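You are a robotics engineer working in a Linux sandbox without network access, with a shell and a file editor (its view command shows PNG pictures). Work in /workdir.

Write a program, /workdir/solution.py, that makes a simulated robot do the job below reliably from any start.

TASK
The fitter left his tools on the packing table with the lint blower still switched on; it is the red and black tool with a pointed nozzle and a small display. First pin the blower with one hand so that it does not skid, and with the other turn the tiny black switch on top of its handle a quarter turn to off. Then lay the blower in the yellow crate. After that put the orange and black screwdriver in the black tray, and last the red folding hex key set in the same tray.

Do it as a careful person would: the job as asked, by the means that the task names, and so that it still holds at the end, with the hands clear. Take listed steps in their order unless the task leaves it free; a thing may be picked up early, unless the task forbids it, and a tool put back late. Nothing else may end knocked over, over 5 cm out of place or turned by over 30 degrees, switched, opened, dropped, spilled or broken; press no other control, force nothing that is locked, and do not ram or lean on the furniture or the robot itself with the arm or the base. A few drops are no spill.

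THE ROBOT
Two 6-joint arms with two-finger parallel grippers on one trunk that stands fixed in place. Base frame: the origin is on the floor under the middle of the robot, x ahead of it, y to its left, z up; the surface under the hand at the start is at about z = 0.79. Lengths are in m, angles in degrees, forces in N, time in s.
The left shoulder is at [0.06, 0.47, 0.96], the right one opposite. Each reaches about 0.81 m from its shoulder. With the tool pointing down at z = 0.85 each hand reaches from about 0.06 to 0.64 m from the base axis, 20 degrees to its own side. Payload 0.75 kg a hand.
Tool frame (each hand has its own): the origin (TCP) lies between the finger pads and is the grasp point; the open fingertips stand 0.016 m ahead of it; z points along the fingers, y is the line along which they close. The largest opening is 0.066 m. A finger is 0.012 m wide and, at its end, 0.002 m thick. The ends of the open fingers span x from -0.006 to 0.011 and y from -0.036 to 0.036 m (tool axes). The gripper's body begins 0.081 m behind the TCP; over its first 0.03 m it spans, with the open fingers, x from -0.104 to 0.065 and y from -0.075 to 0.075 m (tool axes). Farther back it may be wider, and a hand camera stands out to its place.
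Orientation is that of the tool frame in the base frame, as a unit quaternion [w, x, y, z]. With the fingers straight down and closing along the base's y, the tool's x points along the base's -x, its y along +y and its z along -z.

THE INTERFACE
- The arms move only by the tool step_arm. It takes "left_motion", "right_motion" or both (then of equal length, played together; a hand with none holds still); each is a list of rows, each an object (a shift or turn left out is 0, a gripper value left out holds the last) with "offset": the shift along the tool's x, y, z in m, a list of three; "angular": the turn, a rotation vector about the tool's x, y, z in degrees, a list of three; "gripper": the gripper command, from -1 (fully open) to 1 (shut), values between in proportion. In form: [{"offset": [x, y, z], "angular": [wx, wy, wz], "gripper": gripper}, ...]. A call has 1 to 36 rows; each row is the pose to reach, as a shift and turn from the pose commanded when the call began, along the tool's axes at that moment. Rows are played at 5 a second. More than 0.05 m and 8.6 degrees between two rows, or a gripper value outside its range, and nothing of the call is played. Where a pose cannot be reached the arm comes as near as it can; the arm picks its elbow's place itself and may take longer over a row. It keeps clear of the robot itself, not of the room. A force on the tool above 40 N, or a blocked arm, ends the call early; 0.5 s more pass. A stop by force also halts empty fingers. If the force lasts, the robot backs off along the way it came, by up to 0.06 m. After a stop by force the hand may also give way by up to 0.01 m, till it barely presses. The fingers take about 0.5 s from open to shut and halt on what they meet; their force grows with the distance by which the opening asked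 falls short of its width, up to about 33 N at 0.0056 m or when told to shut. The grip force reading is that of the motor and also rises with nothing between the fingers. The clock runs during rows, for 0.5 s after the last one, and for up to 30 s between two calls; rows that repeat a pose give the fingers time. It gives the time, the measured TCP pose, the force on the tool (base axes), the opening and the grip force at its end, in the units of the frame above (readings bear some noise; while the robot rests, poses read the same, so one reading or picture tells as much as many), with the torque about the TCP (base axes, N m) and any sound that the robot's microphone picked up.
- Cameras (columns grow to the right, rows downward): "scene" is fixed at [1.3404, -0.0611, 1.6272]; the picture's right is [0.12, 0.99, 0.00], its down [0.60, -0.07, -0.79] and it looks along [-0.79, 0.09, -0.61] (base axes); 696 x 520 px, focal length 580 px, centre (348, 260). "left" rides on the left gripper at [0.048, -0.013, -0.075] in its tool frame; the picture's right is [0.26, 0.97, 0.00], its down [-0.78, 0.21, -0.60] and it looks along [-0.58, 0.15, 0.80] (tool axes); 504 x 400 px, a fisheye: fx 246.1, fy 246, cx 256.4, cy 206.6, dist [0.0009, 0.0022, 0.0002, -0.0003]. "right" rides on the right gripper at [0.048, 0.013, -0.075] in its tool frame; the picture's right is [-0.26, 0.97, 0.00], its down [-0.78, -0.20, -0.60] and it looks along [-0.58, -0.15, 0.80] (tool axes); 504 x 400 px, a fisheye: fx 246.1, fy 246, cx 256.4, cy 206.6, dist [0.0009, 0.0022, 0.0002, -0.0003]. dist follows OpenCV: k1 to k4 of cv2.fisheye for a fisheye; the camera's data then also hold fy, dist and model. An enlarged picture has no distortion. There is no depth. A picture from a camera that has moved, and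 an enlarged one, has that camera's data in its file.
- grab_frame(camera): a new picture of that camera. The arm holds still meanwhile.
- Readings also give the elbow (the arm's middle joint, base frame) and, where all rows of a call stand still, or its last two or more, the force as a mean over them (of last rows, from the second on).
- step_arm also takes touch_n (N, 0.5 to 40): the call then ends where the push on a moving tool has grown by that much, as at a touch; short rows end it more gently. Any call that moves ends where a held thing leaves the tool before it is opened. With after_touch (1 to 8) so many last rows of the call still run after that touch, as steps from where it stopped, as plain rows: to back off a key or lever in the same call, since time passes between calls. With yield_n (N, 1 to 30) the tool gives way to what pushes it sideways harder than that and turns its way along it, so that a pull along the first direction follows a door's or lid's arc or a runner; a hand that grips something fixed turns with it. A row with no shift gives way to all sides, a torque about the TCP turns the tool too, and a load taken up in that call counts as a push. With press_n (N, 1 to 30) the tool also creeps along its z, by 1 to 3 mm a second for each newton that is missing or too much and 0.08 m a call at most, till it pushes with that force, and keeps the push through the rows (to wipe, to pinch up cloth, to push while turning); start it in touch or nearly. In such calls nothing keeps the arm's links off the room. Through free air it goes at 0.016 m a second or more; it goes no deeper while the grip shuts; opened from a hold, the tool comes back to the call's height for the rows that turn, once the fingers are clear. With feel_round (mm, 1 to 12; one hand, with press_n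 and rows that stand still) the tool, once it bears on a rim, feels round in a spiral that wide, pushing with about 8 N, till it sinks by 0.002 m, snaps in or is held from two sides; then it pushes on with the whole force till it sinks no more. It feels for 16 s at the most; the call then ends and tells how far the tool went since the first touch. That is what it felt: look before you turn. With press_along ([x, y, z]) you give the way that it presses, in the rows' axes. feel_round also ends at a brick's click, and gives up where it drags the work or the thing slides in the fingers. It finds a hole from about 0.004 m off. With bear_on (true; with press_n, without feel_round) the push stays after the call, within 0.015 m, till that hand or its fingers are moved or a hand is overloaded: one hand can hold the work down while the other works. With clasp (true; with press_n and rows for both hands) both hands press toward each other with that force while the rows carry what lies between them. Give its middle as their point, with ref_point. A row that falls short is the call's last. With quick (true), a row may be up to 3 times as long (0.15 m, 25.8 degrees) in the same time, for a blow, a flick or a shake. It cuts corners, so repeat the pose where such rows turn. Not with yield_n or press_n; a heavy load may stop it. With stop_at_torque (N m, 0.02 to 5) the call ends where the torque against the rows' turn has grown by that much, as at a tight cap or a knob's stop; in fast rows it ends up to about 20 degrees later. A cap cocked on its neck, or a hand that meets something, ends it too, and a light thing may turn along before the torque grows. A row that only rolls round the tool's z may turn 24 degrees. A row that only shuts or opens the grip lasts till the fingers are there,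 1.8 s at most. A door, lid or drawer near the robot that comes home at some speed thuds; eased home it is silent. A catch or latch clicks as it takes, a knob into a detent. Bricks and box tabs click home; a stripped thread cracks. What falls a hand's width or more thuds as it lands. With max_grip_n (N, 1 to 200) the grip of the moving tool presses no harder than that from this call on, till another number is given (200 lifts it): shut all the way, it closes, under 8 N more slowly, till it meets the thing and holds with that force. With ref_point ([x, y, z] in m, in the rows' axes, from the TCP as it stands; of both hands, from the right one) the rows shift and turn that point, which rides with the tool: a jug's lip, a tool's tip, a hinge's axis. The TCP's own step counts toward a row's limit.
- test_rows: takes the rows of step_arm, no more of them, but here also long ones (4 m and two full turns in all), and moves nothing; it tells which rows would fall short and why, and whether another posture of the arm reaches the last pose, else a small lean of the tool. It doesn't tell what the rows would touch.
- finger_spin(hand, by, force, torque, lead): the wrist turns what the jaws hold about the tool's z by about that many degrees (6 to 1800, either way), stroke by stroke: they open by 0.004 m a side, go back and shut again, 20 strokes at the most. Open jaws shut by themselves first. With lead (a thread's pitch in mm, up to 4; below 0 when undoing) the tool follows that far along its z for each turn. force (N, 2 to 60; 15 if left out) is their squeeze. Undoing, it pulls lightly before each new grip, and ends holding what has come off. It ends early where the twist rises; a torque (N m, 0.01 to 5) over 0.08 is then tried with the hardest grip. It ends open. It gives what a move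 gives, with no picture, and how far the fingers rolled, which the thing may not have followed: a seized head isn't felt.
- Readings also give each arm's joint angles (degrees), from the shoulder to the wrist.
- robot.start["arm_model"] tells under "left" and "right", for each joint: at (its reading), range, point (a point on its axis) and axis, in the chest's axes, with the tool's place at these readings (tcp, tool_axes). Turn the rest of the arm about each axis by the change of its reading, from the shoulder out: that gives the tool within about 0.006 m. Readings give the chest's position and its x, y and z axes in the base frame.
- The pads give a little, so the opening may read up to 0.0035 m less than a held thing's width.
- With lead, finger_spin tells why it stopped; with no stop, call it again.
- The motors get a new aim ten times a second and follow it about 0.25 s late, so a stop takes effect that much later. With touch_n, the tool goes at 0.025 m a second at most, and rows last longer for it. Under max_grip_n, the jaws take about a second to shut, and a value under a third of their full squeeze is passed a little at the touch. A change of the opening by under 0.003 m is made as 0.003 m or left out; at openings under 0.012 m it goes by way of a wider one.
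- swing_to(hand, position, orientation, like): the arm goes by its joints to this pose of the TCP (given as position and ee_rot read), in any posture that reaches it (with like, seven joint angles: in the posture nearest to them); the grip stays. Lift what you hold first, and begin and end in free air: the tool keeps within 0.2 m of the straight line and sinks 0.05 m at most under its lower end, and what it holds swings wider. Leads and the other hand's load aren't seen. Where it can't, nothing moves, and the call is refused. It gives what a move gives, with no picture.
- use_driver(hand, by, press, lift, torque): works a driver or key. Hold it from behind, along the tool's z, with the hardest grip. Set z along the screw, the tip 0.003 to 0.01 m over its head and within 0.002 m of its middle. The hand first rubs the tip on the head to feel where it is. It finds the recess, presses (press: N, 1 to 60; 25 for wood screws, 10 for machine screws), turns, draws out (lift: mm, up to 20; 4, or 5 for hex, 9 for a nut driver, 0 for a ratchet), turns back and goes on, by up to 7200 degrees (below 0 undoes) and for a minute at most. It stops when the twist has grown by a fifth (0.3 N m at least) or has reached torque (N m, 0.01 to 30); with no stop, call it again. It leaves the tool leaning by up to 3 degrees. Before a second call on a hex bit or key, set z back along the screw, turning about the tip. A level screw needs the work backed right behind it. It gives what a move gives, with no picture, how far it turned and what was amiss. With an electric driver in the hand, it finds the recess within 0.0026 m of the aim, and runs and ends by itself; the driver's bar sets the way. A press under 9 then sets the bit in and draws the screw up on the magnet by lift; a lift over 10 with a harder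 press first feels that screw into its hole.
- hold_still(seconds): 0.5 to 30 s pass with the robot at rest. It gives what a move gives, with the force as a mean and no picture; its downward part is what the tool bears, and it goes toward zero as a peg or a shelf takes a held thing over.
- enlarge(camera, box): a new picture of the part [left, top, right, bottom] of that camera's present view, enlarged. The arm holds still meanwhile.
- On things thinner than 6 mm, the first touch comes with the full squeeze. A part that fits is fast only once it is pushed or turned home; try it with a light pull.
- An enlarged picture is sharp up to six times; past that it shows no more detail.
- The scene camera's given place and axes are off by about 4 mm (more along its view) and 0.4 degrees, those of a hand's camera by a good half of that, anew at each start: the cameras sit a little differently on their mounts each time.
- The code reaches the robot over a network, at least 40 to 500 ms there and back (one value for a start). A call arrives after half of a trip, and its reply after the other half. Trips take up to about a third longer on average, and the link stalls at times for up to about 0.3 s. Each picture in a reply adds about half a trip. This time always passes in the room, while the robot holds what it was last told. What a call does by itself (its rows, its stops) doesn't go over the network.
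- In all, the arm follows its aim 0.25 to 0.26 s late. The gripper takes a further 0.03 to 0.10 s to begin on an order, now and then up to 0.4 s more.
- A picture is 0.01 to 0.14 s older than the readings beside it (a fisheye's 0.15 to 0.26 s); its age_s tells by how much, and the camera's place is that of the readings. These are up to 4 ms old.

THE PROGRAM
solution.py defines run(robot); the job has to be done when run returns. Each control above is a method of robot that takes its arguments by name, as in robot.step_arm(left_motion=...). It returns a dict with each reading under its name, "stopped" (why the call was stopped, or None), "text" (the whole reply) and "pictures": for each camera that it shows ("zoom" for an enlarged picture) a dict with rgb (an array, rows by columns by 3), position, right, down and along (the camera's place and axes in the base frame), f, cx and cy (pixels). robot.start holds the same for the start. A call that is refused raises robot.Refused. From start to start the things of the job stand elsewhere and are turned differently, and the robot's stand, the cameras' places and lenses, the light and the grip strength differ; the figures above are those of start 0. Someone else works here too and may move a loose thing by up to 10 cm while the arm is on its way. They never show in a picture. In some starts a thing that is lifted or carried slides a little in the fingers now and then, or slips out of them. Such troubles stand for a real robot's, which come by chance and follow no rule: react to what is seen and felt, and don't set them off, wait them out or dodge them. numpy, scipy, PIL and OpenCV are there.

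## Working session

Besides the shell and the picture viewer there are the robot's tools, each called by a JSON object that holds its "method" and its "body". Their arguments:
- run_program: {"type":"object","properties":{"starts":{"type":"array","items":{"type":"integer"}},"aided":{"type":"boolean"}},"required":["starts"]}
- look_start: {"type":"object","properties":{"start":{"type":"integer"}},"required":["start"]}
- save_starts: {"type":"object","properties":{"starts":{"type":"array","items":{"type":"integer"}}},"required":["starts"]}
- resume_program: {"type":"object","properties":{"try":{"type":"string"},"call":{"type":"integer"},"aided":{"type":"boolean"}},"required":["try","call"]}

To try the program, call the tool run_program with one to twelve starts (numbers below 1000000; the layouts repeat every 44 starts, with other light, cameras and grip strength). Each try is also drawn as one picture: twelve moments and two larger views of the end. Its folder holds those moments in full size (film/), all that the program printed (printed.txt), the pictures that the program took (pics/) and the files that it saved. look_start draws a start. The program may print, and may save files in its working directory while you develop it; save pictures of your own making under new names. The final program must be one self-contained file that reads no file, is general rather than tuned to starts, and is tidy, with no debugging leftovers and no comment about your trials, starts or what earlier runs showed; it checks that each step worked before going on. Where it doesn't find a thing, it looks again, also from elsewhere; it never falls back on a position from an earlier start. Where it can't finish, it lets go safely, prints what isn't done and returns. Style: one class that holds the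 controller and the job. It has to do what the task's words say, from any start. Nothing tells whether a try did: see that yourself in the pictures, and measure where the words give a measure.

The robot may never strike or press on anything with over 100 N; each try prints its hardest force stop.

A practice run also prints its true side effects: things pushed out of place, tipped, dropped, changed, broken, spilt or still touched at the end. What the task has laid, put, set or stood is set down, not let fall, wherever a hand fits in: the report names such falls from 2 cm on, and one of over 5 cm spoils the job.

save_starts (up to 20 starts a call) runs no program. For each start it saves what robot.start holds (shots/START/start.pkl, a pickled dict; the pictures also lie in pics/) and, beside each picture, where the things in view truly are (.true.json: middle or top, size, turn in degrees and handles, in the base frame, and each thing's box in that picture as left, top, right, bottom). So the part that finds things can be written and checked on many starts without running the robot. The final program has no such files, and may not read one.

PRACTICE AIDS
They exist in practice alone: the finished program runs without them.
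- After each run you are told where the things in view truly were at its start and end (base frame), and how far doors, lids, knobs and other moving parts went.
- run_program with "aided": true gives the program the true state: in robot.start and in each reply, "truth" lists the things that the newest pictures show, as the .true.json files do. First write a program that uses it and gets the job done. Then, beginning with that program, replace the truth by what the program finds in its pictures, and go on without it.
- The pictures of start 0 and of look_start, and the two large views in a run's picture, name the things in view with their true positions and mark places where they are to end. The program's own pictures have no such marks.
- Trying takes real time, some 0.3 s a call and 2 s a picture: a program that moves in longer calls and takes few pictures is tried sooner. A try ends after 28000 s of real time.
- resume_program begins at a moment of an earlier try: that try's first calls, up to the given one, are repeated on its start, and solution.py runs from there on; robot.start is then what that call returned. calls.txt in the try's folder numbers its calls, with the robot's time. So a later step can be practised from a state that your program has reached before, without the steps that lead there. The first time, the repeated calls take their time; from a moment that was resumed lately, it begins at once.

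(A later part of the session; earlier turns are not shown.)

{"method": "run_program", "body": {"starts": [5027,5028,5029,5030,5031,5032,5033,5034,5035,5036,5037]}}

```text
start 5027: the program ran to its end; ended at 281 s after 156 calls; force stops 0; side effects: none; picture: runs/049_start5027/film.png
truly, at the start (base frame, m): lint blower middle [0.509, -0.157, 0.807], turned -116.0 degrees; lint blower switch middle [0.544, -0.083, 0.835], turned to 90.0 degrees (shut 0.0, open 90.0); steamed yarn crate top [0.381, 0.302, 0.794], turned 80.0 degrees; cross screwdriver middle [0.279, -0.517, 0.805], turned -106.0 degrees; condensate tray top [0.593, -0.466, 0.794], turned 69.0 degrees; hex key set middle [0.661, -0.228, 0.804], turned 160.0 degrees; steamed yarn crate middle [0.381, 0.302, 0.84], turned 80.0 degrees
truly, at the end (base frame, m): lint blower middle [0.402, 0.277, 0.811], turned -85.0 degrees; lint blower switch middle [0.395, 0.359, 0.839], turned to 0.0 degrees (shut 0.0, open 90.0); steamed yarn crate top [0.381, 0.302, 0.794], turned 80.0 degrees; cross screwdriver middle [0.562, -0.458, 0.809], turned 83.0 degrees; condensate tray top [0.594, -0.466, 0.794], turned 69.0 degrees; hex key set middle [0.644, -0.434, 0.808], turned -126.0 degrees; steamed yarn crate middle [0.381, 0.302, 0.84], turned 80.0 degrees
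truly, parts that move: lint blower switch turns from 0 (shut) to 90 (open) degrees: 90 at the start, -0 to 90 on the way, 0 at the end
Trying again: the screwdriver is somewhere else now.
Done.

start 5028: the program ran to its end; ended at 264 s after 157 calls; force stops 0; side effects: none; picture: runs/049_start5028/film.png
truly, at the start (base frame, m): lint blower middle [0.523, -0.142, 0.807], turned -83.0 degrees; lint blower switch middle [0.512, -0.06, 0.835], turned to 90.0 degrees (shut 0.0, open 90.0); steamed yarn crate top [0.466, 0.302, 0.794], turned 60.0 degrees; cross screwdriver middle [0.327, -0.42, 0.805], turned 64.0 degrees; condensate tray top [0.635, -0.604, 0.794], turned 171.0 degrees; hex key set middle [0.649, -0.372, 0.804], turned 11.0 degrees; steamed yarn crate middle [0.466, 0.302, 0.84], turned 60.0 degrees
truly, at the end (base frame, m): lint blower middle [0.485, 0.267, 0.811], turned -106.0 degrees; lint blower switch middle [0.508, 0.347, 0.839], turned to 0.1 degrees (shut 0.0, open 90.0); steamed yarn crate top [0.466, 0.302, 0.794], turned 60.0 degrees; cross screwdriver middle [0.643, -0.572, 0.809], turned 6.0 degrees; condensate tray top [0.636, -0.604, 0.794], turned 171.0 degrees; hex key set middle [0.674, -0.635, 0.808], turned -9.0 degrees; steamed yarn crate middle [0.466, 0.302, 0.84], turned 60.0 degrees
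truly, parts that move: lint blower switch turns from 0 (shut) to 90 (open) degrees: 90 at the start, -0 to 90 on the way, 0.1 at the end
Trying again: the blower is somewhere else now.
Done.

start 5029: the program ran to its end; ended at 319 s after 149 calls; force stops 0; side effects: none; picture: runs/049_start5029/film.png
truly, at the start (base frame, m): lint blower middle [0.506, -0.118, 0.807], turned -103.0 degrees; lint blower switch middle [0.524, -0.037, 0.835], turned to 90.0 degrees (shut 0.0, open 90.0); steamed yarn crate top [0.448, 0.282, 0.794], turned -136.0 degrees; cross screwdriver middle [0.367, -0.326, 0.805], turned -173.0 degrees; condensate tray top [0.52, -0.594, 0.794], turned 46.0 degrees; hex key set middle [0.579, -0.357, 0.804], turned 1.0 degrees; steamed yarn crate middle [0.448, 0.282, 0.84], turned -136.0 degrees
truly, at the end (base frame, m): lint blower middle [0.457, 0.252, 0.811], turned 28.0 degrees; lint blower switch middle [0.385, 0.213, 0.839], turned to 0.0 degrees (shut 0.0, open 90.0); steamed yarn crate top [0.448, 0.282, 0.794], turned -136.0 degrees; cross screwdriver middle [0.499, -0.573, 0.809], turned -149.0 degrees; condensate tray top [0.52, -0.594, 0.794], turned 46.0 degrees; hex key set middle [0.509, -0.63, 0.808], turned 32.0 degrees; steamed yarn crate middle [0.448, 0.282, 0.84], turned -136.0 degrees
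truly, parts that move: lint blower switch turns from 0 (shut) to 90 (open) degrees: 90 at the start, -0 to 90 on the way, 0 at the end
Done.

start 5030: the program ran to its end; ended at 258 s after 130 calls; force stops 0; side effects: none; picture: runs/049_start5030/film.png
truly, at the start (base frame, m): lint blower middle [0.355, 0.119, 0.807], turned -117.0 degrees; lint blower switch middle [0.393, 0.192, 0.835], turned to 90.0 degrees (shut 0.0, open 90.0); steamed yarn crate top [0.523, 0.489, 0.794], turned -90.0 degrees; cross screwdriver middle [0.281, -0.291, 0.805], turned -115.0 degrees; condensate tray top [0.594, -0.38, 0.794], turned 65.0 degrees; hex key set middle [0.515, -0.095, 0.804], turned 148.0 degrees; condensate tray middle [0.594, -0.38, 0.82], turned 65.0 degrees
truly, at the end (base frame, m): lint blower middle [0.534, 0.472, 0.811], turned 92.0 degrees; lint blower switch middle [0.537, 0.39, 0.839], turned to 0.0 degrees (shut 0.0, open 90.0); steamed yarn crate top [0.523, 0.489, 0.794], turned -90.0 degrees; cross screwdriver middle [0.563, -0.364, 0.809], turned 80.0 degrees; condensate tray top [0.595, -0.38, 0.794], turned 65.0 degrees; hex key set middle [0.631, -0.342, 0.808], turned -115.0 degrees
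truly, parts that move: lint blower switch turns from 0 (shut) to 90 (open) degrees: 90 at the start, -0 to 90 on the way, 0 at the end
Done.

start 5031: the program ran to its end; ended at 314 s after 148 calls; force stops 0; side effects: none; picture: runs/049_start5031/film.png
truly, at the start (base frame, m): lint blower middle [0.399, -0.141, 0.807], turned -89.0 degrees; lint blower switch middle [0.397, -0.058, 0.835], turned to 90.0 degrees (shut 0.0, open 90.0); steamed yarn crate top [0.485, 0.306, 0.794], turned -63.0 degrees; cross screwdriver middle [0.35, -0.556, 0.805], turned 97.0 degrees; condensate tray top [0.609, -0.662, 0.794], turned 104.0 degrees; hex key set middle [0.47, -0.379, 0.804], turned -163.0 degrees; steamed yarn crate middle [0.485, 0.306, 0.84], turned -63.0 degrees
truly, at the end (base frame, m): lint blower middle [0.504, 0.287, 0.811], turned -64.0 degrees; lint blower switch middle [0.468, 0.361, 0.839], turned to 0.0 degrees (shut 0.0, open 90.0); steamed yarn crate top [0.485, 0.306, 0.794], turned -63.0 degrees; cross screwdriver middle [0.576, -0.667, 0.809], turned -93.0 degrees; condensate tray top [0.609, -0.663, 0.794], turned 104.0 degrees; hex key set middle [0.642, -0.695, 0.808], turned 104.0 degrees; steamed yarn crate middle [0.485, 0.306, 0.84], turned -63.0 degrees
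truly, parts that move: lint blower switch turns from 0 (shut) to 90 (open) degrees: 90 at the start, -0 to 90 on the way, 0 at the end
Done.

start 5032: the program ran to its end; ended at 233 s after 127 calls; force stops 0; side effects: none; picture: runs/049_start5032/film.png
truly, at the start (base frame, m): lint blower middle [0.363, 0.051, 0.807], turned -154.0 degrees; lint blower switch middle [0.437, 0.087, 0.835], turned to 90.0 degrees (shut 0.0, open 90.0); steamed yarn crate top [0.484, 0.481, 0.794], turned 172.0 degrees; cross screwdriver middle [0.325, -0.206, 0.805], turned -14.0 degrees; condensate tray top [0.539, -0.402, 0.794], turned -95.0 degrees; hex key set middle [0.662, -0.169, 0.804], turned -177.0 degrees; condensate tray middle [0.539, -0.402, 0.82], turned -95.0 degrees
truly, at the end (base frame, m): lint blower middle [0.51, 0.487, 0.811], turned 171.0 degrees; lint blower switch middle [0.592, 0.473, 0.839], turned to 0.0 degrees (shut 0.0, open 90.0); steamed yarn crate top [0.484, 0.481, 0.794], turned 172.0 degrees; cross screwdriver middle [0.573, -0.404, 0.809], turned 70.0 degrees; condensate tray top [0.54, -0.402, 0.794], turned -95.0 degrees; hex key set middle [0.53, -0.351, 0.808], turned -95.0 degrees
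truly, parts that move: lint blower switch turns from 0 (shut) to 90 (open) degrees: 90 at the start, -0 to 90 on the way, 0 at the end
Done.

start 5033: the program ran to its end; ended at 377 s after 203 calls; force stops 0; side effects: none; picture: runs/049_start5033/film.png
truly, at the start (base frame, m): lint blower middle [0.431, -0.217, 0.807], turned -86.0 degrees; lint blower switch middle [0.426, -0.134, 0.835], turned to 90.0 degrees (shut 0.0, open 90.0); steamed yarn crate top [0.442, 0.218, 0.794], turned 150.0 degrees; cross screwdriver middle [0.285, -0.499, 0.805], turned 93.0 degrees; condensate tray top [0.508, -0.614, 0.794], turned 90.0 degrees; hex key set middle [0.569, -0.38, 0.804], turned 60.0 degrees; steamed yarn crate middle [0.442, 0.218, 0.84], turned 150.0 degrees; condensate tray middle [0.508, -0.614, 0.82], turned 90.0 degrees
truly, at the end (base frame, m): lint blower middle [0.47, 0.22, 0.811], turned -31.0 degrees; lint blower switch middle [0.399, 0.262, 0.839], turned to 0.0 degrees (shut 0.0, open 90.0); steamed yarn crate top [0.442, 0.218, 0.794], turned 150.0 degrees; cross screwdriver middle [0.48, -0.605, 0.809], turned 104.0 degrees; condensate tray top [0.508, -0.614, 0.794], turned 90.0 degrees; hex key set middle [0.538, -0.568, 0.808], turned -89.0 degrees; steamed yarn crate middle [0.442, 0.218, 0.84], turned 150.0 degrees
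truly, parts that move: lint blower switch turns from 0 (shut) to 90 (open) degrees: 90 at the start, -0 to 90 on the way, 0 at the end
Trying again: the blower is somewhere else now.
Trying again: the blower slipped out of the right hand.
Trying again: the screwdriver slipped out of the right hand.
Trying again: the screwdriver slipped out of the right hand.
Done.

start 5034: the program ran to its end; ended at 301 s after 131 calls; force stops 0; side effects: none; picture: runs/049_start5034/film.png
truly, at the start (base frame, m): lint blower middle [0.44, 0.006, 0.807], turned -80.0 degrees; lint blower switch middle [0.425, 0.087, 0.835], turned to 90.0 degrees (shut 0.0, open 90.0); steamed yarn crate top [0.601, 0.372, 0.794], turned -95.0 degrees; cross screwdriver middle [0.301, -0.25, 0.805], turned -76.0 degrees; condensate tray top [0.586, -0.503, 0.794], turned 21.0 degrees; hex key set middle [0.449, -0.187, 0.804], turned 0.0 degrees
truly, at the end (base frame, m): lint blower middle [0.603, 0.35, 0.811], turned -80.0 degrees; lint blower switch middle [0.588, 0.432, 0.839], turned to 0.0 degrees (shut 0.0, open 90.0); steamed yarn crate top [0.601, 0.372, 0.794], turned -95.0 degrees; cross screwdriver middle [0.577, -0.474, 0.809], turned 36.0 degrees; condensate tray top [0.587, -0.503, 0.794], turned 21.0 degrees; hex key set middle [0.628, -0.518, 0.808], turned 35.0 degrees
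truly, parts that move: lint blower switch turns from 0 (shut) to 90 (open) degrees: 90 at the start, -0 to 90 on the way, 0 at the end
Done.

start 5035: the program ran to its end; ended at 447 s after 221 calls; force stops 0; side effects: none; picture: runs/049_start5035/film.png
truly, at the start (base frame, m): lint blower middle [0.404, 0.226, 0.807], turned -163.0 degrees; lint blower switch middle [0.483, 0.25, 0.835], turned to 90.0 degrees (shut 0.0, open 90.0); steamed yarn crate top [0.467, 0.579, 0.794], turned -38.0 degrees; cross screwdriver middle [0.282, -0.23, 0.805], turned -45.0 degrees; condensate tray top [0.528, -0.137, 0.794], turned 4.0 degrees; hex key set middle [0.507, 0.024, 0.804], turned 157.0 degrees; condensate tray middle [0.528, -0.137, 0.82], turned 4.0 degrees
truly, at the end (base frame, m): lint blower middle [0.494, 0.572, 0.811], turned 140.0 degrees; lint blower switch middle [0.557, 0.519, 0.839], turned to 0.0 degrees (shut 0.0, open 90.0); steamed yarn crate top [0.467, 0.579, 0.794], turned -38.0 degrees; cross screwdriver middle [0.532, -0.175, 0.809], turned -12.0 degrees; condensate tray top [0.529, -0.136, 0.794], turned 4.0 degrees; hex key set middle [0.555, -0.102, 0.812], turned 18.0 degrees
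truly, parts that move: lint blower switch turns from 0 (shut) to 90 (open) degrees: 90 at the start, -0 to 90 on the way, 0 at the end
Trying again: the screwdriver slipped out of the right hand.
Trying again: the hex key set slipped out of the left hand.
Trying again: the hex key set slipped out of the right hand.
Done.

start 5036: the program ran to its end; ended at 309 s after 160 calls; force stops 0; side effects: none; picture: runs/049_start5036/film.png
truly, at the start (base frame, m): lint blower middle [0.453, -0.105, 0.807], turned -161.0 degrees; lint blower switch middle [0.532, -0.079, 0.835], turned to 90.0 degrees (shut 0.0, open 90.0); steamed yarn crate top [0.54, 0.193, 0.794], turned -169.0 degrees; cross screwdriver middle [0.284, -0.57, 0.805], turned 96.0 degrees; condensate tray top [0.641, -0.574, 0.794], turned -169.0 degrees; hex key set middle [0.668, -0.374, 0.804], turned -59.0 degrees; steamed yarn crate middle [0.54, 0.193, 0.84], turned -169.0 degrees; condensate tray middle [0.641, -0.574, 0.82], turned -169.0 degrees
truly, at the end (base frame, m): lint blower middle [0.575, 0.22, 0.811], turned 28.0 degrees; lint blower switch middle [0.502, 0.182, 0.839], turned to 0.0 degrees (shut 0.0, open 90.0); steamed yarn crate top [0.543, 0.188, 0.794], turned -167.0 degrees; cross screwdriver middle [0.633, -0.539, 0.809], turned 26.0 degrees; condensate tray top [0.642, -0.574, 0.794], turned -169.0 degrees; hex key set middle [0.694, -0.588, 0.808], turned -4.0 degrees
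truly, parts that move: lint blower switch turns from 0 (shut) to 90 (open) degrees: 90 at the start, 0 to 90 on the way, 0 at the end
Trying again: the left hand did not get down to its place.
Done.

start 5037: the program ran to its end; ended at 234 s after 129 calls; force stops 0; side effects: none; picture: runs/049_start5037/film.png
truly, at the start (base frame, m): lint blower middle [0.411, 0.003, 0.807], turned -120.0 degrees; lint blower switch middle [0.452, 0.075, 0.835], turned to 90.0 degrees (shut 0.0, open 90.0); steamed yarn crate top [0.512, 0.429, 0.794], turned 132.0 degrees; cross screwdriver middle [0.316, -0.269, 0.805], turned 101.0 degrees; condensate tray top [0.608, -0.477, 0.794], turned 12.0 degrees; hex key set middle [0.522, -0.188, 0.804], turned 4.0 degrees; condensate tray middle [0.608, -0.477, 0.82], turned 12.0 degrees
truly, at the end (base frame, m): lint blower middle [0.508, 0.454, 0.811], turned 117.0 degrees; lint blower switch middle [0.545, 0.381, 0.839], turned to 0.0 degrees (shut 0.0, open 90.0); steamed yarn crate top [0.512, 0.429, 0.794], turned 132.0 degrees; cross screwdriver middle [0.618, -0.518, 0.809], turned -4.0 degrees; condensate tray top [0.609, -0.477, 0.794], turned 12.0 degrees; hex key set middle [0.637, -0.461, 0.808], turned -4.0 degrees
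truly, parts that move: lint blower switch turns from 0 (shut) to 90 (open) degrees: 90 at the start, -0 to 90 on the way, 0 at the end
Done.
```

{"method": "run_program", "body": {"starts": [5038,5039,5040,5041,5042,5043,5044,5045,5046,5047,5048]}}

```text
start 5038: the program ran to its end; ended at 392 s after 193 calls; force stops 0; side effects: none; picture: runs/050_start5038/film.png
truly, at the start (base frame, m): lint blower middle [0.463, -0.068, 0.807], turned -108.0 degrees; lint blower switch middle [0.488, 0.011, 0.835], turned to 90.0 degrees (shut 0.0, open 90.0); steamed yarn crate top [0.473, 0.389, 0.794], turned -75.0 degrees; cross screwdriver middle [0.343, -0.418, 0.805], turned -95.0 degrees; condensate tray top [0.537, -0.523, 0.794], turned -73.0 degrees; hex key set middle [0.63, -0.172, 0.804], turned -153.0 degrees; condensate tray middle [0.537, -0.523, 0.82], turned -73.0 degrees
truly, at the end (base frame, m): lint blower middle [0.493, 0.372, 0.811], turned -74.0 degrees; lint blower switch middle [0.47, 0.452, 0.839], turned to 0.0 degrees (shut 0.0, open 90.0); steamed yarn crate top [0.473, 0.389, 0.794], turned -75.0 degrees; cross screwdriver middle [0.531, -0.52, 0.809], turned 122.0 degrees; condensate tray top [0.55, -0.523, 0.794], turned -73.0 degrees; hex key set middle [0.58, -0.477, 0.808], turned 125.0 degrees; steamed yarn crate middle [0.473, 0.389, 0.84], turned -75.0 degrees
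truly, parts that move: lint blower switch turns from 0 (shut) to 90 (open) degrees: 90 at the start, -0 to 90 on the way, 0 at the end
Trying again: the blower is somewhere else now.
Trying again: there is no room for the hex key set in the tray.
Done.

start 5039: the program ran to its end; ended at 313 s after 152 calls; force stops 0; side effects: none; picture: runs/050_start5039/film.png
truly, at the start (base frame, m): lint blower middle [0.377, -0.013, 0.807], turned -165.0 degrees; lint blower switch middle [0.456, 0.009, 0.835], turned to 90.0 degrees (shut 0.0, open 90.0); steamed yarn crate top [0.501, 0.468, 0.794], turned 100.0 degrees; cross screwdriver middle [0.361, -0.281, 0.805], turned 151.0 degrees; condensate tray top [0.644, -0.463, 0.794], turned -12.0 degrees; hex key set middle [0.673, -0.166, 0.804], turned -40.0 degrees
truly, at the end (base frame, m): lint blower middle [0.523, 0.45, 0.811], turned 101.0 degrees; lint blower switch middle [0.538, 0.369, 0.839], turned to 0.0 degrees (shut 0.0, open 90.0); steamed yarn crate top [0.501, 0.468, 0.794], turned 100.0 degrees; cross screwdriver middle [0.642, -0.487, 0.809], turned -24.0 degrees; condensate tray top [0.645, -0.463, 0.794], turned -12.0 degrees; hex key set middle [0.691, -0.445, 0.808], turned -26.0 degrees
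truly, parts that move: lint blower switch turns from 0 (shut) to 90 (open) degrees: 90 at the start, -0 to 90 on the way, 0 at the end
Trying again: the blower is somewhere else now.
Done.

start 5040: the program ran to its end; ended at 284 s after 134 calls; force stops 0; side effects: none; picture: runs/050_start5040/film.png
truly, at the start (base frame, m): lint blower middle [0.564, 0.063, 0.807], turned -78.0 degrees; lint blower switch middle [0.547, 0.144, 0.835], turned to 90.0 degrees (shut 0.0, open 90.0); steamed yarn crate top [0.465, 0.44, 0.794], turned 15.0 degrees; cross screwdriver middle [0.394, -0.156, 0.805], turned 10.0 degrees; condensate tray top [0.474, -0.389, 0.794], turned -80.0 degrees; hex key set middle [0.603, -0.127, 0.804], turned 176.0 degrees; condensate tray middle [0.474, -0.389, 0.82], turned -80.0 degrees
truly, at the end (base frame, m): lint blower middle [0.458, 0.418, 0.811], turned 2.0 degrees; lint blower switch middle [0.375, 0.416, 0.839], turned to 0.0 degrees (shut 0.0, open 90.0); steamed yarn crate top [0.465, 0.44, 0.794], turned 15.0 degrees; cross screwdriver middle [0.512, -0.383, 0.809], turned -63.0 degrees; condensate tray top [0.475, -0.389, 0.794], turned -80.0 degrees; hex key set middle [0.473, -0.435, 0.808], turned 101.0 degrees; condensate tray middle [0.475, -0.389, 0.82], turned -80.0 degrees
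truly, parts that move: lint blower switch turns from 0 (shut) to 90 (open) degrees: 90 at the start, -0 to 90 on the way, 0 at the end
Trying again: the blower is somewhere else now.
Done.

start 5041: the program ran to its end; ended at 243 s after 131 calls; force stops 0; side effects: none; picture: runs/050_start5041/film.png
truly, at the start (base frame, m): lint blower middle [0.374, 0.043, 0.807], turned -123.0 degrees; lint blower switch middle [0.42, 0.112, 0.835], turned to 90.0 degrees (shut 0.0, open 90.0); steamed yarn crate top [0.454, 0.375, 0.794], turned -180.0 degrees; cross screwdriver middle [0.311, -0.401, 0.805], turned -75.0 degrees; condensate tray top [0.539, -0.516, 0.794], turned -4.0 degrees; hex key set middle [0.63, -0.178, 0.804], turned -163.0 degrees; condensate tray middle [0.539, -0.516, 0.82], turned -4.0 degrees; wax ring middle [0.65, -0.044, 0.798], turned -90.0 degrees; steamed yarn crate middle [0.454, 0.375, 0.84], turned -180.0 degrees
truly, at the end (base frame, m): lint blower middle [0.444, 0.363, 0.811], turned 1.0 degrees; lint blower switch middle [0.362, 0.361, 0.839], turned to 0.0 degrees (shut 0.0, open 90.0); steamed yarn crate top [0.454, 0.375, 0.794], turned -179.0 degrees; cross screwdriver middle [0.542, -0.483, 0.809], turned 12.0 degrees; condensate tray top [0.54, -0.516, 0.794], turned -4.0 degrees; hex key set middle [0.58, -0.542, 0.808], turned 176.0 degrees; steamed yarn crate middle [0.454, 0.375, 0.84], turned -179.0 degrees
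truly, parts that move: lint blower switch turns from 0 (shut) to 90 (open) degrees: 90 at the start, -0 to 90 on the way, 0 at the end
Done.

start 5042: the program ran to its end; ended at 294 s after 147 calls; force stops 0; side effects: none; picture: runs/050_start5042/film.png
truly, at the start (base frame, m): lint blower middle [0.426, 0.075, 0.807], turned -78.0 degrees; lint blower switch middle [0.408, 0.156, 0.835], turned to 90.0 degrees (shut 0.0, open 90.0); steamed yarn crate top [0.417, 0.499, 0.794], turned 161.0 degrees; cross screwdriver middle [0.305, -0.127, 0.805], turned 163.0 degrees; condensate tray top [0.489, -0.357, 0.794], turned -121.0 degrees; hex key set middle [0.627, -0.075, 0.804], turned 7.0 degrees; condensate tray middle [0.489, -0.357, 0.82], turned -121.0 degrees
truly, at the end (base frame, m): lint blower middle [0.444, 0.507, 0.811], turned -18.0 degrees; lint blower switch middle [0.365, 0.532, 0.839], turned to 0.0 degrees (shut 0.0, open 90.0); steamed yarn crate top [0.417, 0.499, 0.794], turned 161.0 degrees; cross screwdriver middle [0.463, -0.339, 0.809], turned -136.0 degrees; condensate tray top [0.489, -0.357, 0.794], turned -121.0 degrees; hex key set middle [0.485, -0.393, 0.808], turned 44.0 degrees; condensate tray middle [0.489, -0.357, 0.82], turned -121.0 degrees
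truly, parts that move: lint blower switch turns from 0 (shut) to 90 (open) degrees: 90 at the start, -0 to 90 on the way, 0 at the end
Done.

start 5043: the program ran to its end; ended at 326 s after 164 calls; force stops 0; side effects: none; picture: runs/050_start5043/film.png
truly, at the start (base frame, m): lint blower middle [0.379, -0.167, 0.807], turned -155.0 degrees; lint blower switch middle [0.454, -0.132, 0.835], turned to 90.0 degrees (shut 0.0, open 90.0); steamed yarn crate top [0.465, 0.293, 0.794], turned -90.0 degrees; cross screwdriver middle [0.285, -0.368, 0.805], turned -131.0 degrees; condensate tray top [0.579, -0.518, 0.794], turned 141.0 degrees; hex key set middle [0.543, -0.268, 0.804], turned 88.0 degrees; steamed yarn crate middle [0.465, 0.293, 0.84], turned -90.0 degrees; condensate tray middle [0.579, -0.518, 0.82], turned 141.0 degrees
truly, at the end (base frame, m): lint blower middle [0.491, 0.271, 0.811], turned -73.0 degrees; lint blower switch middle [0.468, 0.35, 0.839], turned to 0.0 degrees (shut 0.0, open 90.0); steamed yarn crate top [0.465, 0.293, 0.794], turned -90.0 degrees; cross screwdriver middle [0.562, -0.542, 0.809], turned 156.0 degrees; condensate tray top [0.58, -0.518, 0.794], turned 141.0 degrees; hex key set middle [0.569, -0.478, 0.808], turned -23.0 degrees; steamed yarn crate middle [0.465, 0.293, 0.84], turned -90.0 degrees
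truly, parts that move: lint blower switch turns from 0 (shut) to 90 (open) degrees: 90 at the start, -0 to 90 on the way, 0 at the end
Trying again: the blower slipped out of the left hand.
Done.

start 5044: the program ran to its end; ended at 272 s after 149 calls; force stops 0; side effects: none; picture: runs/050_start5044/film.png
truly, at the start (base frame, m): lint blower middle [0.369, 0.037, 0.807], turned -111.0 degrees; lint blower switch middle [0.398, 0.114, 0.835], turned to 90.0 degrees (shut 0.0, open 90.0); steamed yarn crate top [0.436, 0.364, 0.794], turned 175.0 degrees; cross screwdriver middle [0.267, -0.242, 0.805], turned -80.0 degrees; condensate tray top [0.553, -0.348, 0.794], turned 28.0 degrees; hex key set middle [0.568, -0.012, 0.804], turned -172.0 degrees; steamed yarn crate middle [0.436, 0.364, 0.84], turned 175.0 degrees
truly, at the end (base frame, m): lint blower middle [0.462, 0.376, 0.811], turned -4.0 degrees; lint blower switch middle [0.38, 0.381, 0.839], turned to 0.0 degrees (shut 0.0, open 90.0); steamed yarn crate top [0.437, 0.366, 0.794], turned 175.0 degrees; cross screwdriver middle [0.538, -0.311, 0.809], turned -167.0 degrees; condensate tray top [0.555, -0.347, 0.794], turned 28.0 degrees; hex key set middle [0.53, -0.364, 0.808], turned -166.0 degrees; steamed yarn crate middle [0.437, 0.366, 0.84], turned 175.0 degrees
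truly, parts that move: lint blower switch turns from 0 (shut) to 90 (open) degrees: 90 at the start, -0 to 90 on the way, 0 at the end
Done.

start 5045: the program ran to its end; ended at 230 s after 128 calls; force stops 0; side effects: none; picture: runs/050_start5045/film.png
truly, at the start (base frame, m): lint blower middle [0.429, -0.009, 0.807], turned -100.0 degrees; lint blower switch middle [0.442, 0.072, 0.835], turned to 90.0 degrees (shut 0.0, open 90.0); steamed yarn crate top [0.454, 0.38, 0.794], turned -170.0 degrees; cross screwdriver middle [0.312, -0.404, 0.805], turned -98.0 degrees; condensate tray top [0.511, -0.507, 0.794], turned 65.0 degrees; hex key set middle [0.579, -0.222, 0.804], turned -92.0 degrees
truly, at the end (base frame, m): lint blower middle [0.443, 0.35, 0.811], turned -6.0 degrees; lint blower switch middle [0.361, 0.358, 0.839], turned to 0.0 degrees (shut 0.0, open 90.0); steamed yarn crate top [0.454, 0.38, 0.794], turned -170.0 degrees; cross screwdriver middle [0.478, -0.497, 0.809], turned 79.0 degrees; condensate tray top [0.512, -0.507, 0.794], turned 65.0 degrees; hex key set middle [0.541, -0.482, 0.808], turned 80.0 degrees; steamed yarn crate middle [0.454, 0.38, 0.84], turned -170.0 degrees
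truly, parts that move: lint blower switch turns from 0 (shut) to 90 (open) degrees: 90 at the start, -0 to 90 on the way, 0 at the end
Done.

start 5046: the program ran to its end; ended at 314 s after 148 calls; force stops 0; side effects: none; picture: runs/050_start5046/film.png
truly, at the start (base frame, m): lint blower middle [0.336, -0.105, 0.807], turned -130.0 degrees; lint blower switch middle [0.389, -0.041, 0.835], turned to 90.0 degrees (shut 0.0, open 90.0); steamed yarn crate top [0.554, 0.325, 0.794], turned 78.0 degrees; cross screwdriver middle [0.314, -0.365, 0.805], turned -115.0 degrees; condensate tray top [0.624, -0.578, 0.794], turned -15.0 degrees; hex key set middle [0.625, -0.32, 0.804], turned -38.0 degrees; steamed yarn crate middle [0.554, 0.325, 0.84], turned 78.0 degrees; wax ring middle [0.65, -0.149, 0.798], turned -90.0 degrees
truly, at the end (base frame, m): lint blower middle [0.539, 0.307, 0.811], turned -102.0 degrees; lint blower switch middle [0.556, 0.388, 0.839], turned to 0.0 degrees (shut 0.0, open 90.0); steamed yarn crate top [0.554, 0.325, 0.794], turned 77.0 degrees; cross screwdriver middle [0.618, -0.609, 0.809], turned -30.0 degrees; condensate tray top [0.626, -0.578, 0.794], turned -15.0 degrees; hex key set middle [0.677, -0.576, 0.808], turned -14.0 degrees
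truly, parts that move: lint blower switch turns from 0 (shut) to 90 (open) degrees: 90 at the start, -0 to 90 on the way, 0 at the end
Done.

start 5047: the program ran to its end; ended at 320 s after 140 calls; force stops 0; side effects: none; picture: runs/050_start5047/film.png
truly, at the start (base frame, m): lint blower middle [0.4, 0.011, 0.807], turned -108.0 degrees; lint blower switch middle [0.425, 0.09, 0.835], turned to 90.0 degrees (shut 0.0, open 90.0); steamed yarn crate top [0.583, 0.4, 0.794], turned 79.0 degrees; cross screwdriver middle [0.362, -0.214, 0.805], turned 14.0 degrees; condensate tray top [0.566, -0.499, 0.794], turned -106.0 degrees; hex key set middle [0.563, -0.168, 0.804], turned 179.0 degrees; condensate tray middle [0.566, -0.499, 0.82], turned -106.0 degrees
truly, at the end (base frame, m): lint blower middle [0.581, 0.403, 0.811], turned 66.0 degrees; lint blower switch middle [0.547, 0.328, 0.839], turned to 0.0 degrees (shut 0.0, open 90.0); steamed yarn crate top [0.583, 0.4, 0.794], turned 79.0 degrees; cross screwdriver middle [0.606, -0.509, 0.809], turned 59.0 degrees; condensate tray top [0.572, -0.501, 0.794], turned -106.0 degrees; hex key set middle [0.569, -0.465, 0.808], turned 59.0 degrees
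truly, parts that move: lint blower switch turns from 0 (shut) to 90 (open) degrees: 90 at the start, -0 to 90 on the way, 0 at the end
Trying again: the hex key set slipped out of the right hand.
Done.

start 5048: the program ran to its end; ended at 246 s after 145 calls; force stops 0; side effects: none; picture: runs/050_start5048/film.png
truly, at the start (base frame, m): lint blower middle [0.367, 0.048, 0.807], turned -104.0 degrees; lint blower switch middle [0.387, 0.129, 0.835], turned to 90.0 degrees (shut 0.0, open 90.0); steamed yarn crate top [0.525, 0.441, 0.794], turned 115.0 degrees; cross screwdriver middle [0.357, -0.228, 0.805], turned -77.0 degrees; condensate tray top [0.569, -0.447, 0.794], turned -55.0 degrees; hex key set middle [0.694, -0.17, 0.804], turned 41.0 degrees; condensate tray middle [0.569, -0.447, 0.82], turned -55.0 degrees
truly, at the end (base frame, m): lint blower middle [0.546, 0.427, 0.811], turned -65.0 degrees; lint blower switch middle [0.512, 0.502, 0.839], turned to 0.0 degrees (shut 0.0, open 90.0); steamed yarn crate top [0.525, 0.441, 0.794], turned 115.0 degrees; cross screwdriver middle [0.543, -0.465, 0.809], turned -71.0 degrees; condensate tray top [0.57, -0.447, 0.794], turned -55.0 degrees; hex key set middle [0.605, -0.466, 0.808], turned 109.0 degrees
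truly, parts that move: lint blower switch turns from 0 (shut) to 90 (open) degrees: 90 at the start, -0 to 90 on the way, 0 at the end
Done.
```

```bash
cd /workdir && md5sum solution.py dev/final_v3.py && ls -d runs/05* | tr '\n' ' '
```

```text
27d7f0561ba7bc4ceadff2e08c3684dd  solution.py
27d7f0561ba7bc4ceadff2e08c3684dd  dev/final_v3.py
runs/050_start5038 runs/050_start5039 runs/050_start5040 runs/050_start5041 runs/050_start5042 runs/050_start5043 runs/050_start5044 runs/050_start5045 runs/050_start5046 runs/050_start5047 runs/050_start5048 
```

{"method": "run_program", "body": {"starts": [5049,5050,5051,5052,5053,5054,5055,5056,5057,5058,5059]}}

```text
start 5049: the program ran to its end; ended at 283 s after 149 calls; force stops 0; side effects: none; picture: runs/051_start5049/film.png
truly, at the start (base frame, m): lint blower middle [0.509, -0.039, 0.807], turned -49.0 degrees; lint blower switch middle [0.454, 0.023, 0.835], turned to 90.0 degrees (shut 0.0, open 90.0); steamed yarn crate top [0.441, 0.343, 0.794], turned 158.0 degrees; cross screwdriver middle [0.323, -0.23, 0.805], turned -65.0 degrees; condensate tray top [0.644, -0.481, 0.794], turned -2.0 degrees; hex key set middle [0.484, -0.236, 0.804], turned 72.0 degrees; steamed yarn crate middle [0.441, 0.343, 0.84], turned 158.0 degrees
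truly, at the end (base frame, m): lint blower middle [0.468, 0.35, 0.811], turned -21.0 degrees; lint blower switch middle [0.391, 0.38, 0.839], turned to 0.0 degrees (shut 0.0, open 90.0); steamed yarn crate top [0.441, 0.343, 0.794], turned 158.0 degrees; cross screwdriver middle [0.646, -0.458, 0.809], turned 13.0 degrees; condensate tray top [0.647, -0.484, 0.794], turned -2.0 degrees; hex key set middle [0.691, -0.508, 0.808], turned 12.0 degrees; steamed yarn crate middle [0.441, 0.343, 0.84], turned 158.0 degrees
truly, parts that move: lint blower switch turns from 0 (shut) to 90 (open) degrees: 90 at the start, -0 to 90 on the way, 0 at the end
Trying again: the screwdriver is somewhere else now.
Done.

start 5050: the program ran to its end; ended at 265 s after 126 calls; force stops 0; side effects: none; picture: runs/051_start5050/film.png
truly, at the start (base frame, m): lint blower middle [0.415, 0.051, 0.807], turned -143.0 degrees; lint blower switch middle [0.481, 0.101, 0.835], turned to 90.0 degrees (shut 0.0, open 90.0); steamed yarn crate top [0.557, 0.462, 0.794], turned 95.0 degrees; cross screwdriver middle [0.321, -0.17, 0.805], turned 71.0 degrees; condensate tray top [0.628, -0.459, 0.794], turned 33.0 degrees; hex key set middle [0.545, -0.193, 0.804], turned -160.0 degrees; condensate tray middle [0.628, -0.459, 0.82], turned 33.0 degrees
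truly, at the end (base frame, m): lint blower middle [0.558, 0.443, 0.811], turned -85.0 degrees; lint blower switch middle [0.552, 0.526, 0.839], turned to 0.0 degrees (shut 0.0, open 90.0); steamed yarn crate top [0.557, 0.462, 0.794], turned 95.0 degrees; cross screwdriver middle [0.611, -0.429, 0.809], turned 49.0 degrees; condensate tray top [0.629, -0.459, 0.794], turned 33.0 degrees; hex key set middle [0.677, -0.457, 0.808], turned -147.0 degrees
truly, parts that move: lint blower switch turns from 0 (shut) to 90 (open) degrees: 90 at the start, -0 to 90 on the way, 0 at the end
Done.

start 5051: the program ran to its end; ended at 296 s after 137 calls; force stops 0; side effects: none; picture: runs/051_start5051/film.png
truly, at the start (base frame, m): lint blower middle [0.464, 0.004, 0.807], turned -105.0 degrees; lint blower switch middle [0.484, 0.084, 0.835], turned to 90.0 degrees (shut 0.0, open 90.0); steamed yarn crate top [0.564, 0.441, 0.794], turned 153.0 degrees; cross screwdriver middle [0.404, -0.296, 0.805], turned 95.0 degrees; condensate tray top [0.633, -0.421, 0.794], turned -48.0 degrees; hex key set middle [0.5, -0.191, 0.804], turned 41.0 degrees
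truly, at the end (base frame, m): lint blower middle [0.605, 0.472, 0.811], turned -10.0 degrees; lint blower switch middle [0.524, 0.487, 0.839], turned to 0.0 degrees (shut 0.0, open 90.0); steamed yarn crate top [0.564, 0.441, 0.794], turned 153.0 degrees; cross screwdriver middle [0.62, -0.439, 0.809], turned -61.0 degrees; condensate tray top [0.634, -0.421, 0.794], turned -48.0 degrees; hex key set middle [0.688, -0.441, 0.808], turned -45.0 degrees
truly, parts that move: lint blower switch turns from 0 (shut) to 90 (open) degrees: 90 at the start, -0 to 90 on the way, 0 at the end
Done.

start 5052: the program ran to its end; ended at 342 s after 152 calls; force stops 0; side effects: none; picture: runs/051_start5052/film.png
truly, at the start (base frame, m): lint blower middle [0.429, -0.048, 0.807], turned -87.0 degrees; lint blower switch middle [0.424, 0.034, 0.835], turned to 90.0 degrees (shut 0.0, open 90.0); steamed yarn crate top [0.469, 0.428, 0.794], turned -4.0 degrees; cross screwdriver middle [0.365, -0.3, 0.805], turned -91.0 degrees; condensate tray top [0.578, -0.445, 0.794], turned 46.0 degrees; hex key set middle [0.567, -0.161, 0.804], turned 34.0 degrees; condensate tray middle [0.578, -0.445, 0.82], turned 46.0 degrees
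truly, at the end (base frame, m): lint blower middle [0.496, 0.45, 0.811], turned 11.0 degrees; lint blower switch middle [0.415, 0.434, 0.839], turned to 0.0 degrees (shut 0.0, open 90.0); steamed yarn crate top [0.469, 0.428, 0.794], turned -3.0 degrees; cross screwdriver middle [0.556, -0.427, 0.809], turned 60.0 degrees; condensate tray top [0.579, -0.445, 0.794], turned 46.0 degrees; hex key set middle [0.624, -0.44, 0.808], turned -119.0 degrees; steamed yarn crate middle [0.469, 0.428, 0.84], turned -3.0 degrees
truly, parts that move: lint blower switch turns from 0 (shut) to 90 (open) degrees: 90 at the start, 0 to 90 on the way, 0 at the end
Trying again: the blower slipped out of the right hand.
Done.

start 5053: the program ran to its end; ended at 302 s after 151 calls; force stops 0; side effects: none; picture: runs/051_start5053/film.png
truly, at the start (base frame, m): lint blower middle [0.414, -0.015, 0.807], turned -58.0 degrees; lint blower switch middle [0.37, 0.055, 0.835], turned to 90.0 degrees (shut 0.0, open 90.0); cross screwdriver middle [0.295, -0.43, 0.805], turned -81.0 degrees; condensate tray top [0.583, -0.435, 0.794], turned -27.0 degrees; hex key set middle [0.62, -0.208, 0.804], turned 104.0 degrees; wax ring middle [0.612, -0.03, 0.798], turned -90.0 degrees
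truly, at the end (base frame, m): lint blower middle [0.504, 0.438, 0.811], turned -71.0 degrees; lint blower switch middle [0.477, 0.516, 0.839], turned to 0.0 degrees (shut 0.0, open 90.0); steamed yarn crate top [0.484, 0.457, 0.794], turned 109.0 degrees; cross screwdriver middle [0.601, -0.408, 0.809], turned -13.0 degrees; condensate tray top [0.583, -0.435, 0.794], turned -27.0 degrees; hex key set middle [0.608, -0.488, 0.808], turned -43.0 degrees
truly, parts that move: lint blower switch turns from 0 (shut) to 90 (open) degrees: 90 at the start, -0 to 90 on the way, 0 at the end
Trying again: the blower is somewhere else now.
Trying again: the blower slipped out of the left hand.
Done.

start 5054: the program ran to its end; ended at 255 s after 153 calls; force stops 0; side effects: none; picture: runs/051_start5054/film.png
truly, at the start (base frame, m): lint blower middle [0.488, -0.043, 0.807], turned -45.0 degrees; lint blower switch middle [0.429, 0.016, 0.835], turned to 90.0 degrees (shut 0.0, open 90.0); steamed yarn crate top [0.446, 0.32, 0.794], turned -150.0 degrees; cross screwdriver middle [0.366, -0.232, 0.805], turned -26.0 degrees; condensate tray top [0.648, -0.54, 0.794], turned -174.0 degrees; hex key set middle [0.666, -0.219, 0.804], turned -151.0 degrees; steamed yarn crate middle [0.446, 0.32, 0.84], turned -150.0 degrees
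truly, at the end (base frame, m): lint blower middle [0.442, 0.289, 0.811], turned 15.0 degrees; lint blower switch middle [0.362, 0.268, 0.839], turned to 0.0 degrees (shut 0.0, open 90.0); steamed yarn crate top [0.446, 0.32, 0.794], turned -150.0 degrees; cross screwdriver middle [0.646, -0.505, 0.809], turned 21.0 degrees; condensate tray top [0.649, -0.54, 0.794], turned -174.0 degrees; hex key set middle [0.691, -0.56, 0.808], turned -173.0 degrees; steamed yarn crate middle [0.446, 0.32, 0.84], turned -150.0 degrees
truly, parts that move: lint blower switch turns from 0 (shut) to 90 (open) degrees: 90 at the start, -0 to 90 on the way, 0 at the end
Trying again: the hex key set is somewhere else now.
Done.

start 5055: the program ran to its end; ended at 472 s after 253 calls; force stops 4, the hardest at 40 N; side effects: none; picture: runs/051_start5055/film.png
truly, at the start (base frame, m): lint blower middle [0.431, -0.067, 0.807], turned -156.0 degrees; lint blower switch middle [0.506, -0.034, 0.835], turned to 90.0 degrees (shut 0.0, open 90.0); steamed yarn crate top [0.454, 0.416, 0.794], turned -51.0 degrees; cross screwdriver middle [0.338, -0.294, 0.805], turned 146.0 degrees; condensate tray top [0.629, -0.435, 0.794], turned -80.0 degrees; hex key set middle [0.669, -0.149, 0.804], turned -44.0 degrees
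truly, at the end (base frame, m): lint blower middle [0.471, 0.4, 0.811], turned -65.0 degrees; lint blower switch middle [0.436, 0.474, 0.839], turned to 0.0 degrees (shut 0.0, open 90.0); steamed yarn crate top [0.454, 0.416, 0.794], turned -51.0 degrees; cross screwdriver middle [0.596, -0.44, 0.809], turned -96.0 degrees; condensate tray top [0.629, -0.435, 0.794], turned -80.0 degrees; hex key set middle [0.65, -0.491, 0.808], turned 82.0 degrees; steamed yarn crate middle [0.454, 0.416, 0.84], turned -51.0 degrees
truly, parts that move: lint blower switch turns from 0 (shut) to 90 (open) degrees: 90 at the start, 0 to 90 on the way, 0 at the end
Trying again: there is no way to get at the hex key set.
Trying again: the hex key set is somewhere else now.
Trying again: the right arm did not lift the hex key set.
Trying again: the right arm did not lift the hex key set.
Trying again: there is no way to get at the hex key set.
Done.

start 5056: the program ran to its end; ended at 290 s after 169 calls; force stops 0; side effects: none; picture: runs/051_start5056/film.png
truly, at the start (base frame, m): lint blower middle [0.441, -0.163, 0.807], turned -91.0 degrees; lint blower switch middle [0.442, -0.081, 0.835], turned to 90.0 degrees (shut 0.0, open 90.0); steamed yarn crate top [0.412, 0.269, 0.794], turned -42.0 degrees; cross screwdriver middle [0.293, -0.437, 0.805], turned 10.0 degrees; condensate tray top [0.535, -0.662, 0.794], turned 147.0 degrees; hex key set middle [0.553, -0.356, 0.804], turned -50.0 degrees; steamed yarn crate middle [0.412, 0.269, 0.84], turned -42.0 degrees; condensate tray middle [0.535, -0.662, 0.82], turned 147.0 degrees; wax ring middle [0.65, -0.196, 0.798], turned -90.0 degrees
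truly, at the end (base frame, m): lint blower middle [0.439, 0.265, 0.811], turned -42.0 degrees; lint blower switch middle [0.378, 0.32, 0.839], turned to 0.0 degrees (shut 0.0, open 90.0); steamed yarn crate top [0.412, 0.269, 0.794], turned -42.0 degrees; cross screwdriver middle [0.512, -0.702, 0.809], turned -51.0 degrees; condensate tray top [0.536, -0.663, 0.794], turned 147.0 degrees; hex key set middle [0.573, -0.678, 0.808], turned -50.0 degrees; steamed yarn crate middle [0.412, 0.269, 0.84], turned -42.0 degrees
truly, parts that move: lint blower switch turns from 0 (shut) to 90 (open) degrees: 90 at the start, -0 to 90 on the way, 0 at the end
Trying again: the blower is somewhere else now.
Trying again: the screwdriver is somewhere else now.
Done.

start 5057: the program ran to its end; ended at 324 s after 172 calls; force stops 0; side effects: none; picture: runs/051_start5057/film.png
truly, at the start (base frame, m): lint blower middle [0.484, -0.152, 0.807], turned -27.0 degrees; lint blower switch middle [0.41, -0.115, 0.835], turned to 90.0 degrees (shut 0.0, open 90.0); steamed yarn crate top [0.435, 0.303, 0.794], turned -125.0 degrees; cross screwdriver middle [0.352, -0.356, 0.805], turned 105.0 degrees; condensate tray top [0.408, -0.649, 0.794], turned -159.0 degrees; hex key set middle [0.573, -0.353, 0.804], turned -74.0 degrees; steamed yarn crate middle [0.435, 0.303, 0.84], turned -125.0 degrees; condensate tray middle [0.408, -0.649, 0.82], turned -159.0 degrees
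truly, at the end (base frame, m): lint blower middle [0.45, 0.272, 0.811], turned 39.0 degrees; lint blower switch middle [0.386, 0.219, 0.839], turned to 0.0 degrees (shut 0.0, open 90.0); steamed yarn crate top [0.435, 0.303, 0.794], turned -125.0 degrees; cross screwdriver middle [0.4, -0.625, 0.809], turned 33.0 degrees; condensate tray top [0.41, -0.657, 0.794], turned -163.0 degrees; hex key set middle [0.453, -0.672, 0.808], turned 32.0 degrees; steamed yarn crate middle [0.435, 0.303, 0.84], turned -125.0 degrees
truly, parts that move: lint blower switch turns from 0 (shut) to 90 (open) degrees: 90 at the start, 0 to 90 on the way, 0 at the end
Trying again: the blower is somewhere else now.
Trying again: the hex key set slipped out of the right hand.
Done.

start 5058: the program ran to its end; ended at 290 s after 160 calls; force stops 0; side effects: none; picture: runs/051_start5058/film.png
truly, at the start (base frame, m): lint blower middle [0.439, 0.146, 0.807], turned -116.0 degrees; lint blower switch middle [0.474, 0.221, 0.835], turned to 90.0 degrees (shut 0.0, open 90.0); steamed yarn crate top [0.487, 0.538, 0.794], turned -3.0 degrees; cross screwdriver middle [0.269, -0.087, 0.805], turned -117.0 degrees; condensate tray top [0.533, -0.222, 0.794], turned -96.0 degrees; hex key set middle [0.604, 0.031, 0.804], turned 92.0 degrees; condensate tray middle [0.533, -0.222, 0.82], turned -96.0 degrees; wax ring middle [0.65, 0.143, 0.798], turned -90.0 degrees
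truly, at the end (base frame, m): lint blower middle [0.471, 0.524, 0.811], turned -4.0 degrees; lint blower switch middle [0.389, 0.53, 0.839], turned to 0.0 degrees (shut 0.0, open 90.0); steamed yarn crate top [0.487, 0.538, 0.794], turned -2.0 degrees; cross screwdriver middle [0.506, -0.218, 0.806], turned 94.0 degrees; condensate tray top [0.534, -0.221, 0.794], turned -96.0 degrees; hex key set middle [0.554, -0.18, 0.808], turned 98.0 degrees
truly, parts that move: lint blower switch turns from 0 (shut) to 90 (open) degrees: 90 at the start, -0 to 90 on the way, 0 at the end
Trying again: the screwdriver is somewhere else now.
Done.

start 5059: the program ran to its end; ended at 276 s after 149 calls; force stops 0; side effects: none; picture: runs/051_start5059/film.png
truly, at the start (base frame, m): lint blower middle [0.396, -0.152, 0.807], turned -89.0 degrees; lint blower switch middle [0.396, -0.07, 0.835], turned to 90.0 degrees (shut 0.0, open 90.0); steamed yarn crate top [0.467, 0.404, 0.794], turned 130.0 degrees; cross screwdriver middle [0.306, -0.343, 0.805], turned 106.0 degrees; condensate tray top [0.563, -0.564, 0.794], turned -127.0 degrees; hex key set middle [0.625, -0.288, 0.804], turned -7.0 degrees; steamed yarn crate middle [0.467, 0.404, 0.84], turned 130.0 degrees
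truly, at the end (base frame, m): lint blower middle [0.492, 0.397, 0.811], turned -50.0 degrees; lint blower switch middle [0.439, 0.461, 0.839], turned to 0.0 degrees (shut 0.0, open 90.0); steamed yarn crate top [0.467, 0.404, 0.794], turned 130.0 degrees; cross screwdriver middle [0.591, -0.583, 0.809], turned 39.0 degrees; condensate tray top [0.565, -0.564, 0.794], turned -127.0 degrees; hex key set middle [0.582, -0.517, 0.808], turned 53.0 degrees; steamed yarn crate middle [0.467, 0.404, 0.84], turned 130.0 degrees
truly, parts that move: lint blower switch turns from 0 (shut) to 90 (open) degrees: 90 at the start, -0 to 90 on the way, 0 at the end
Done.
```

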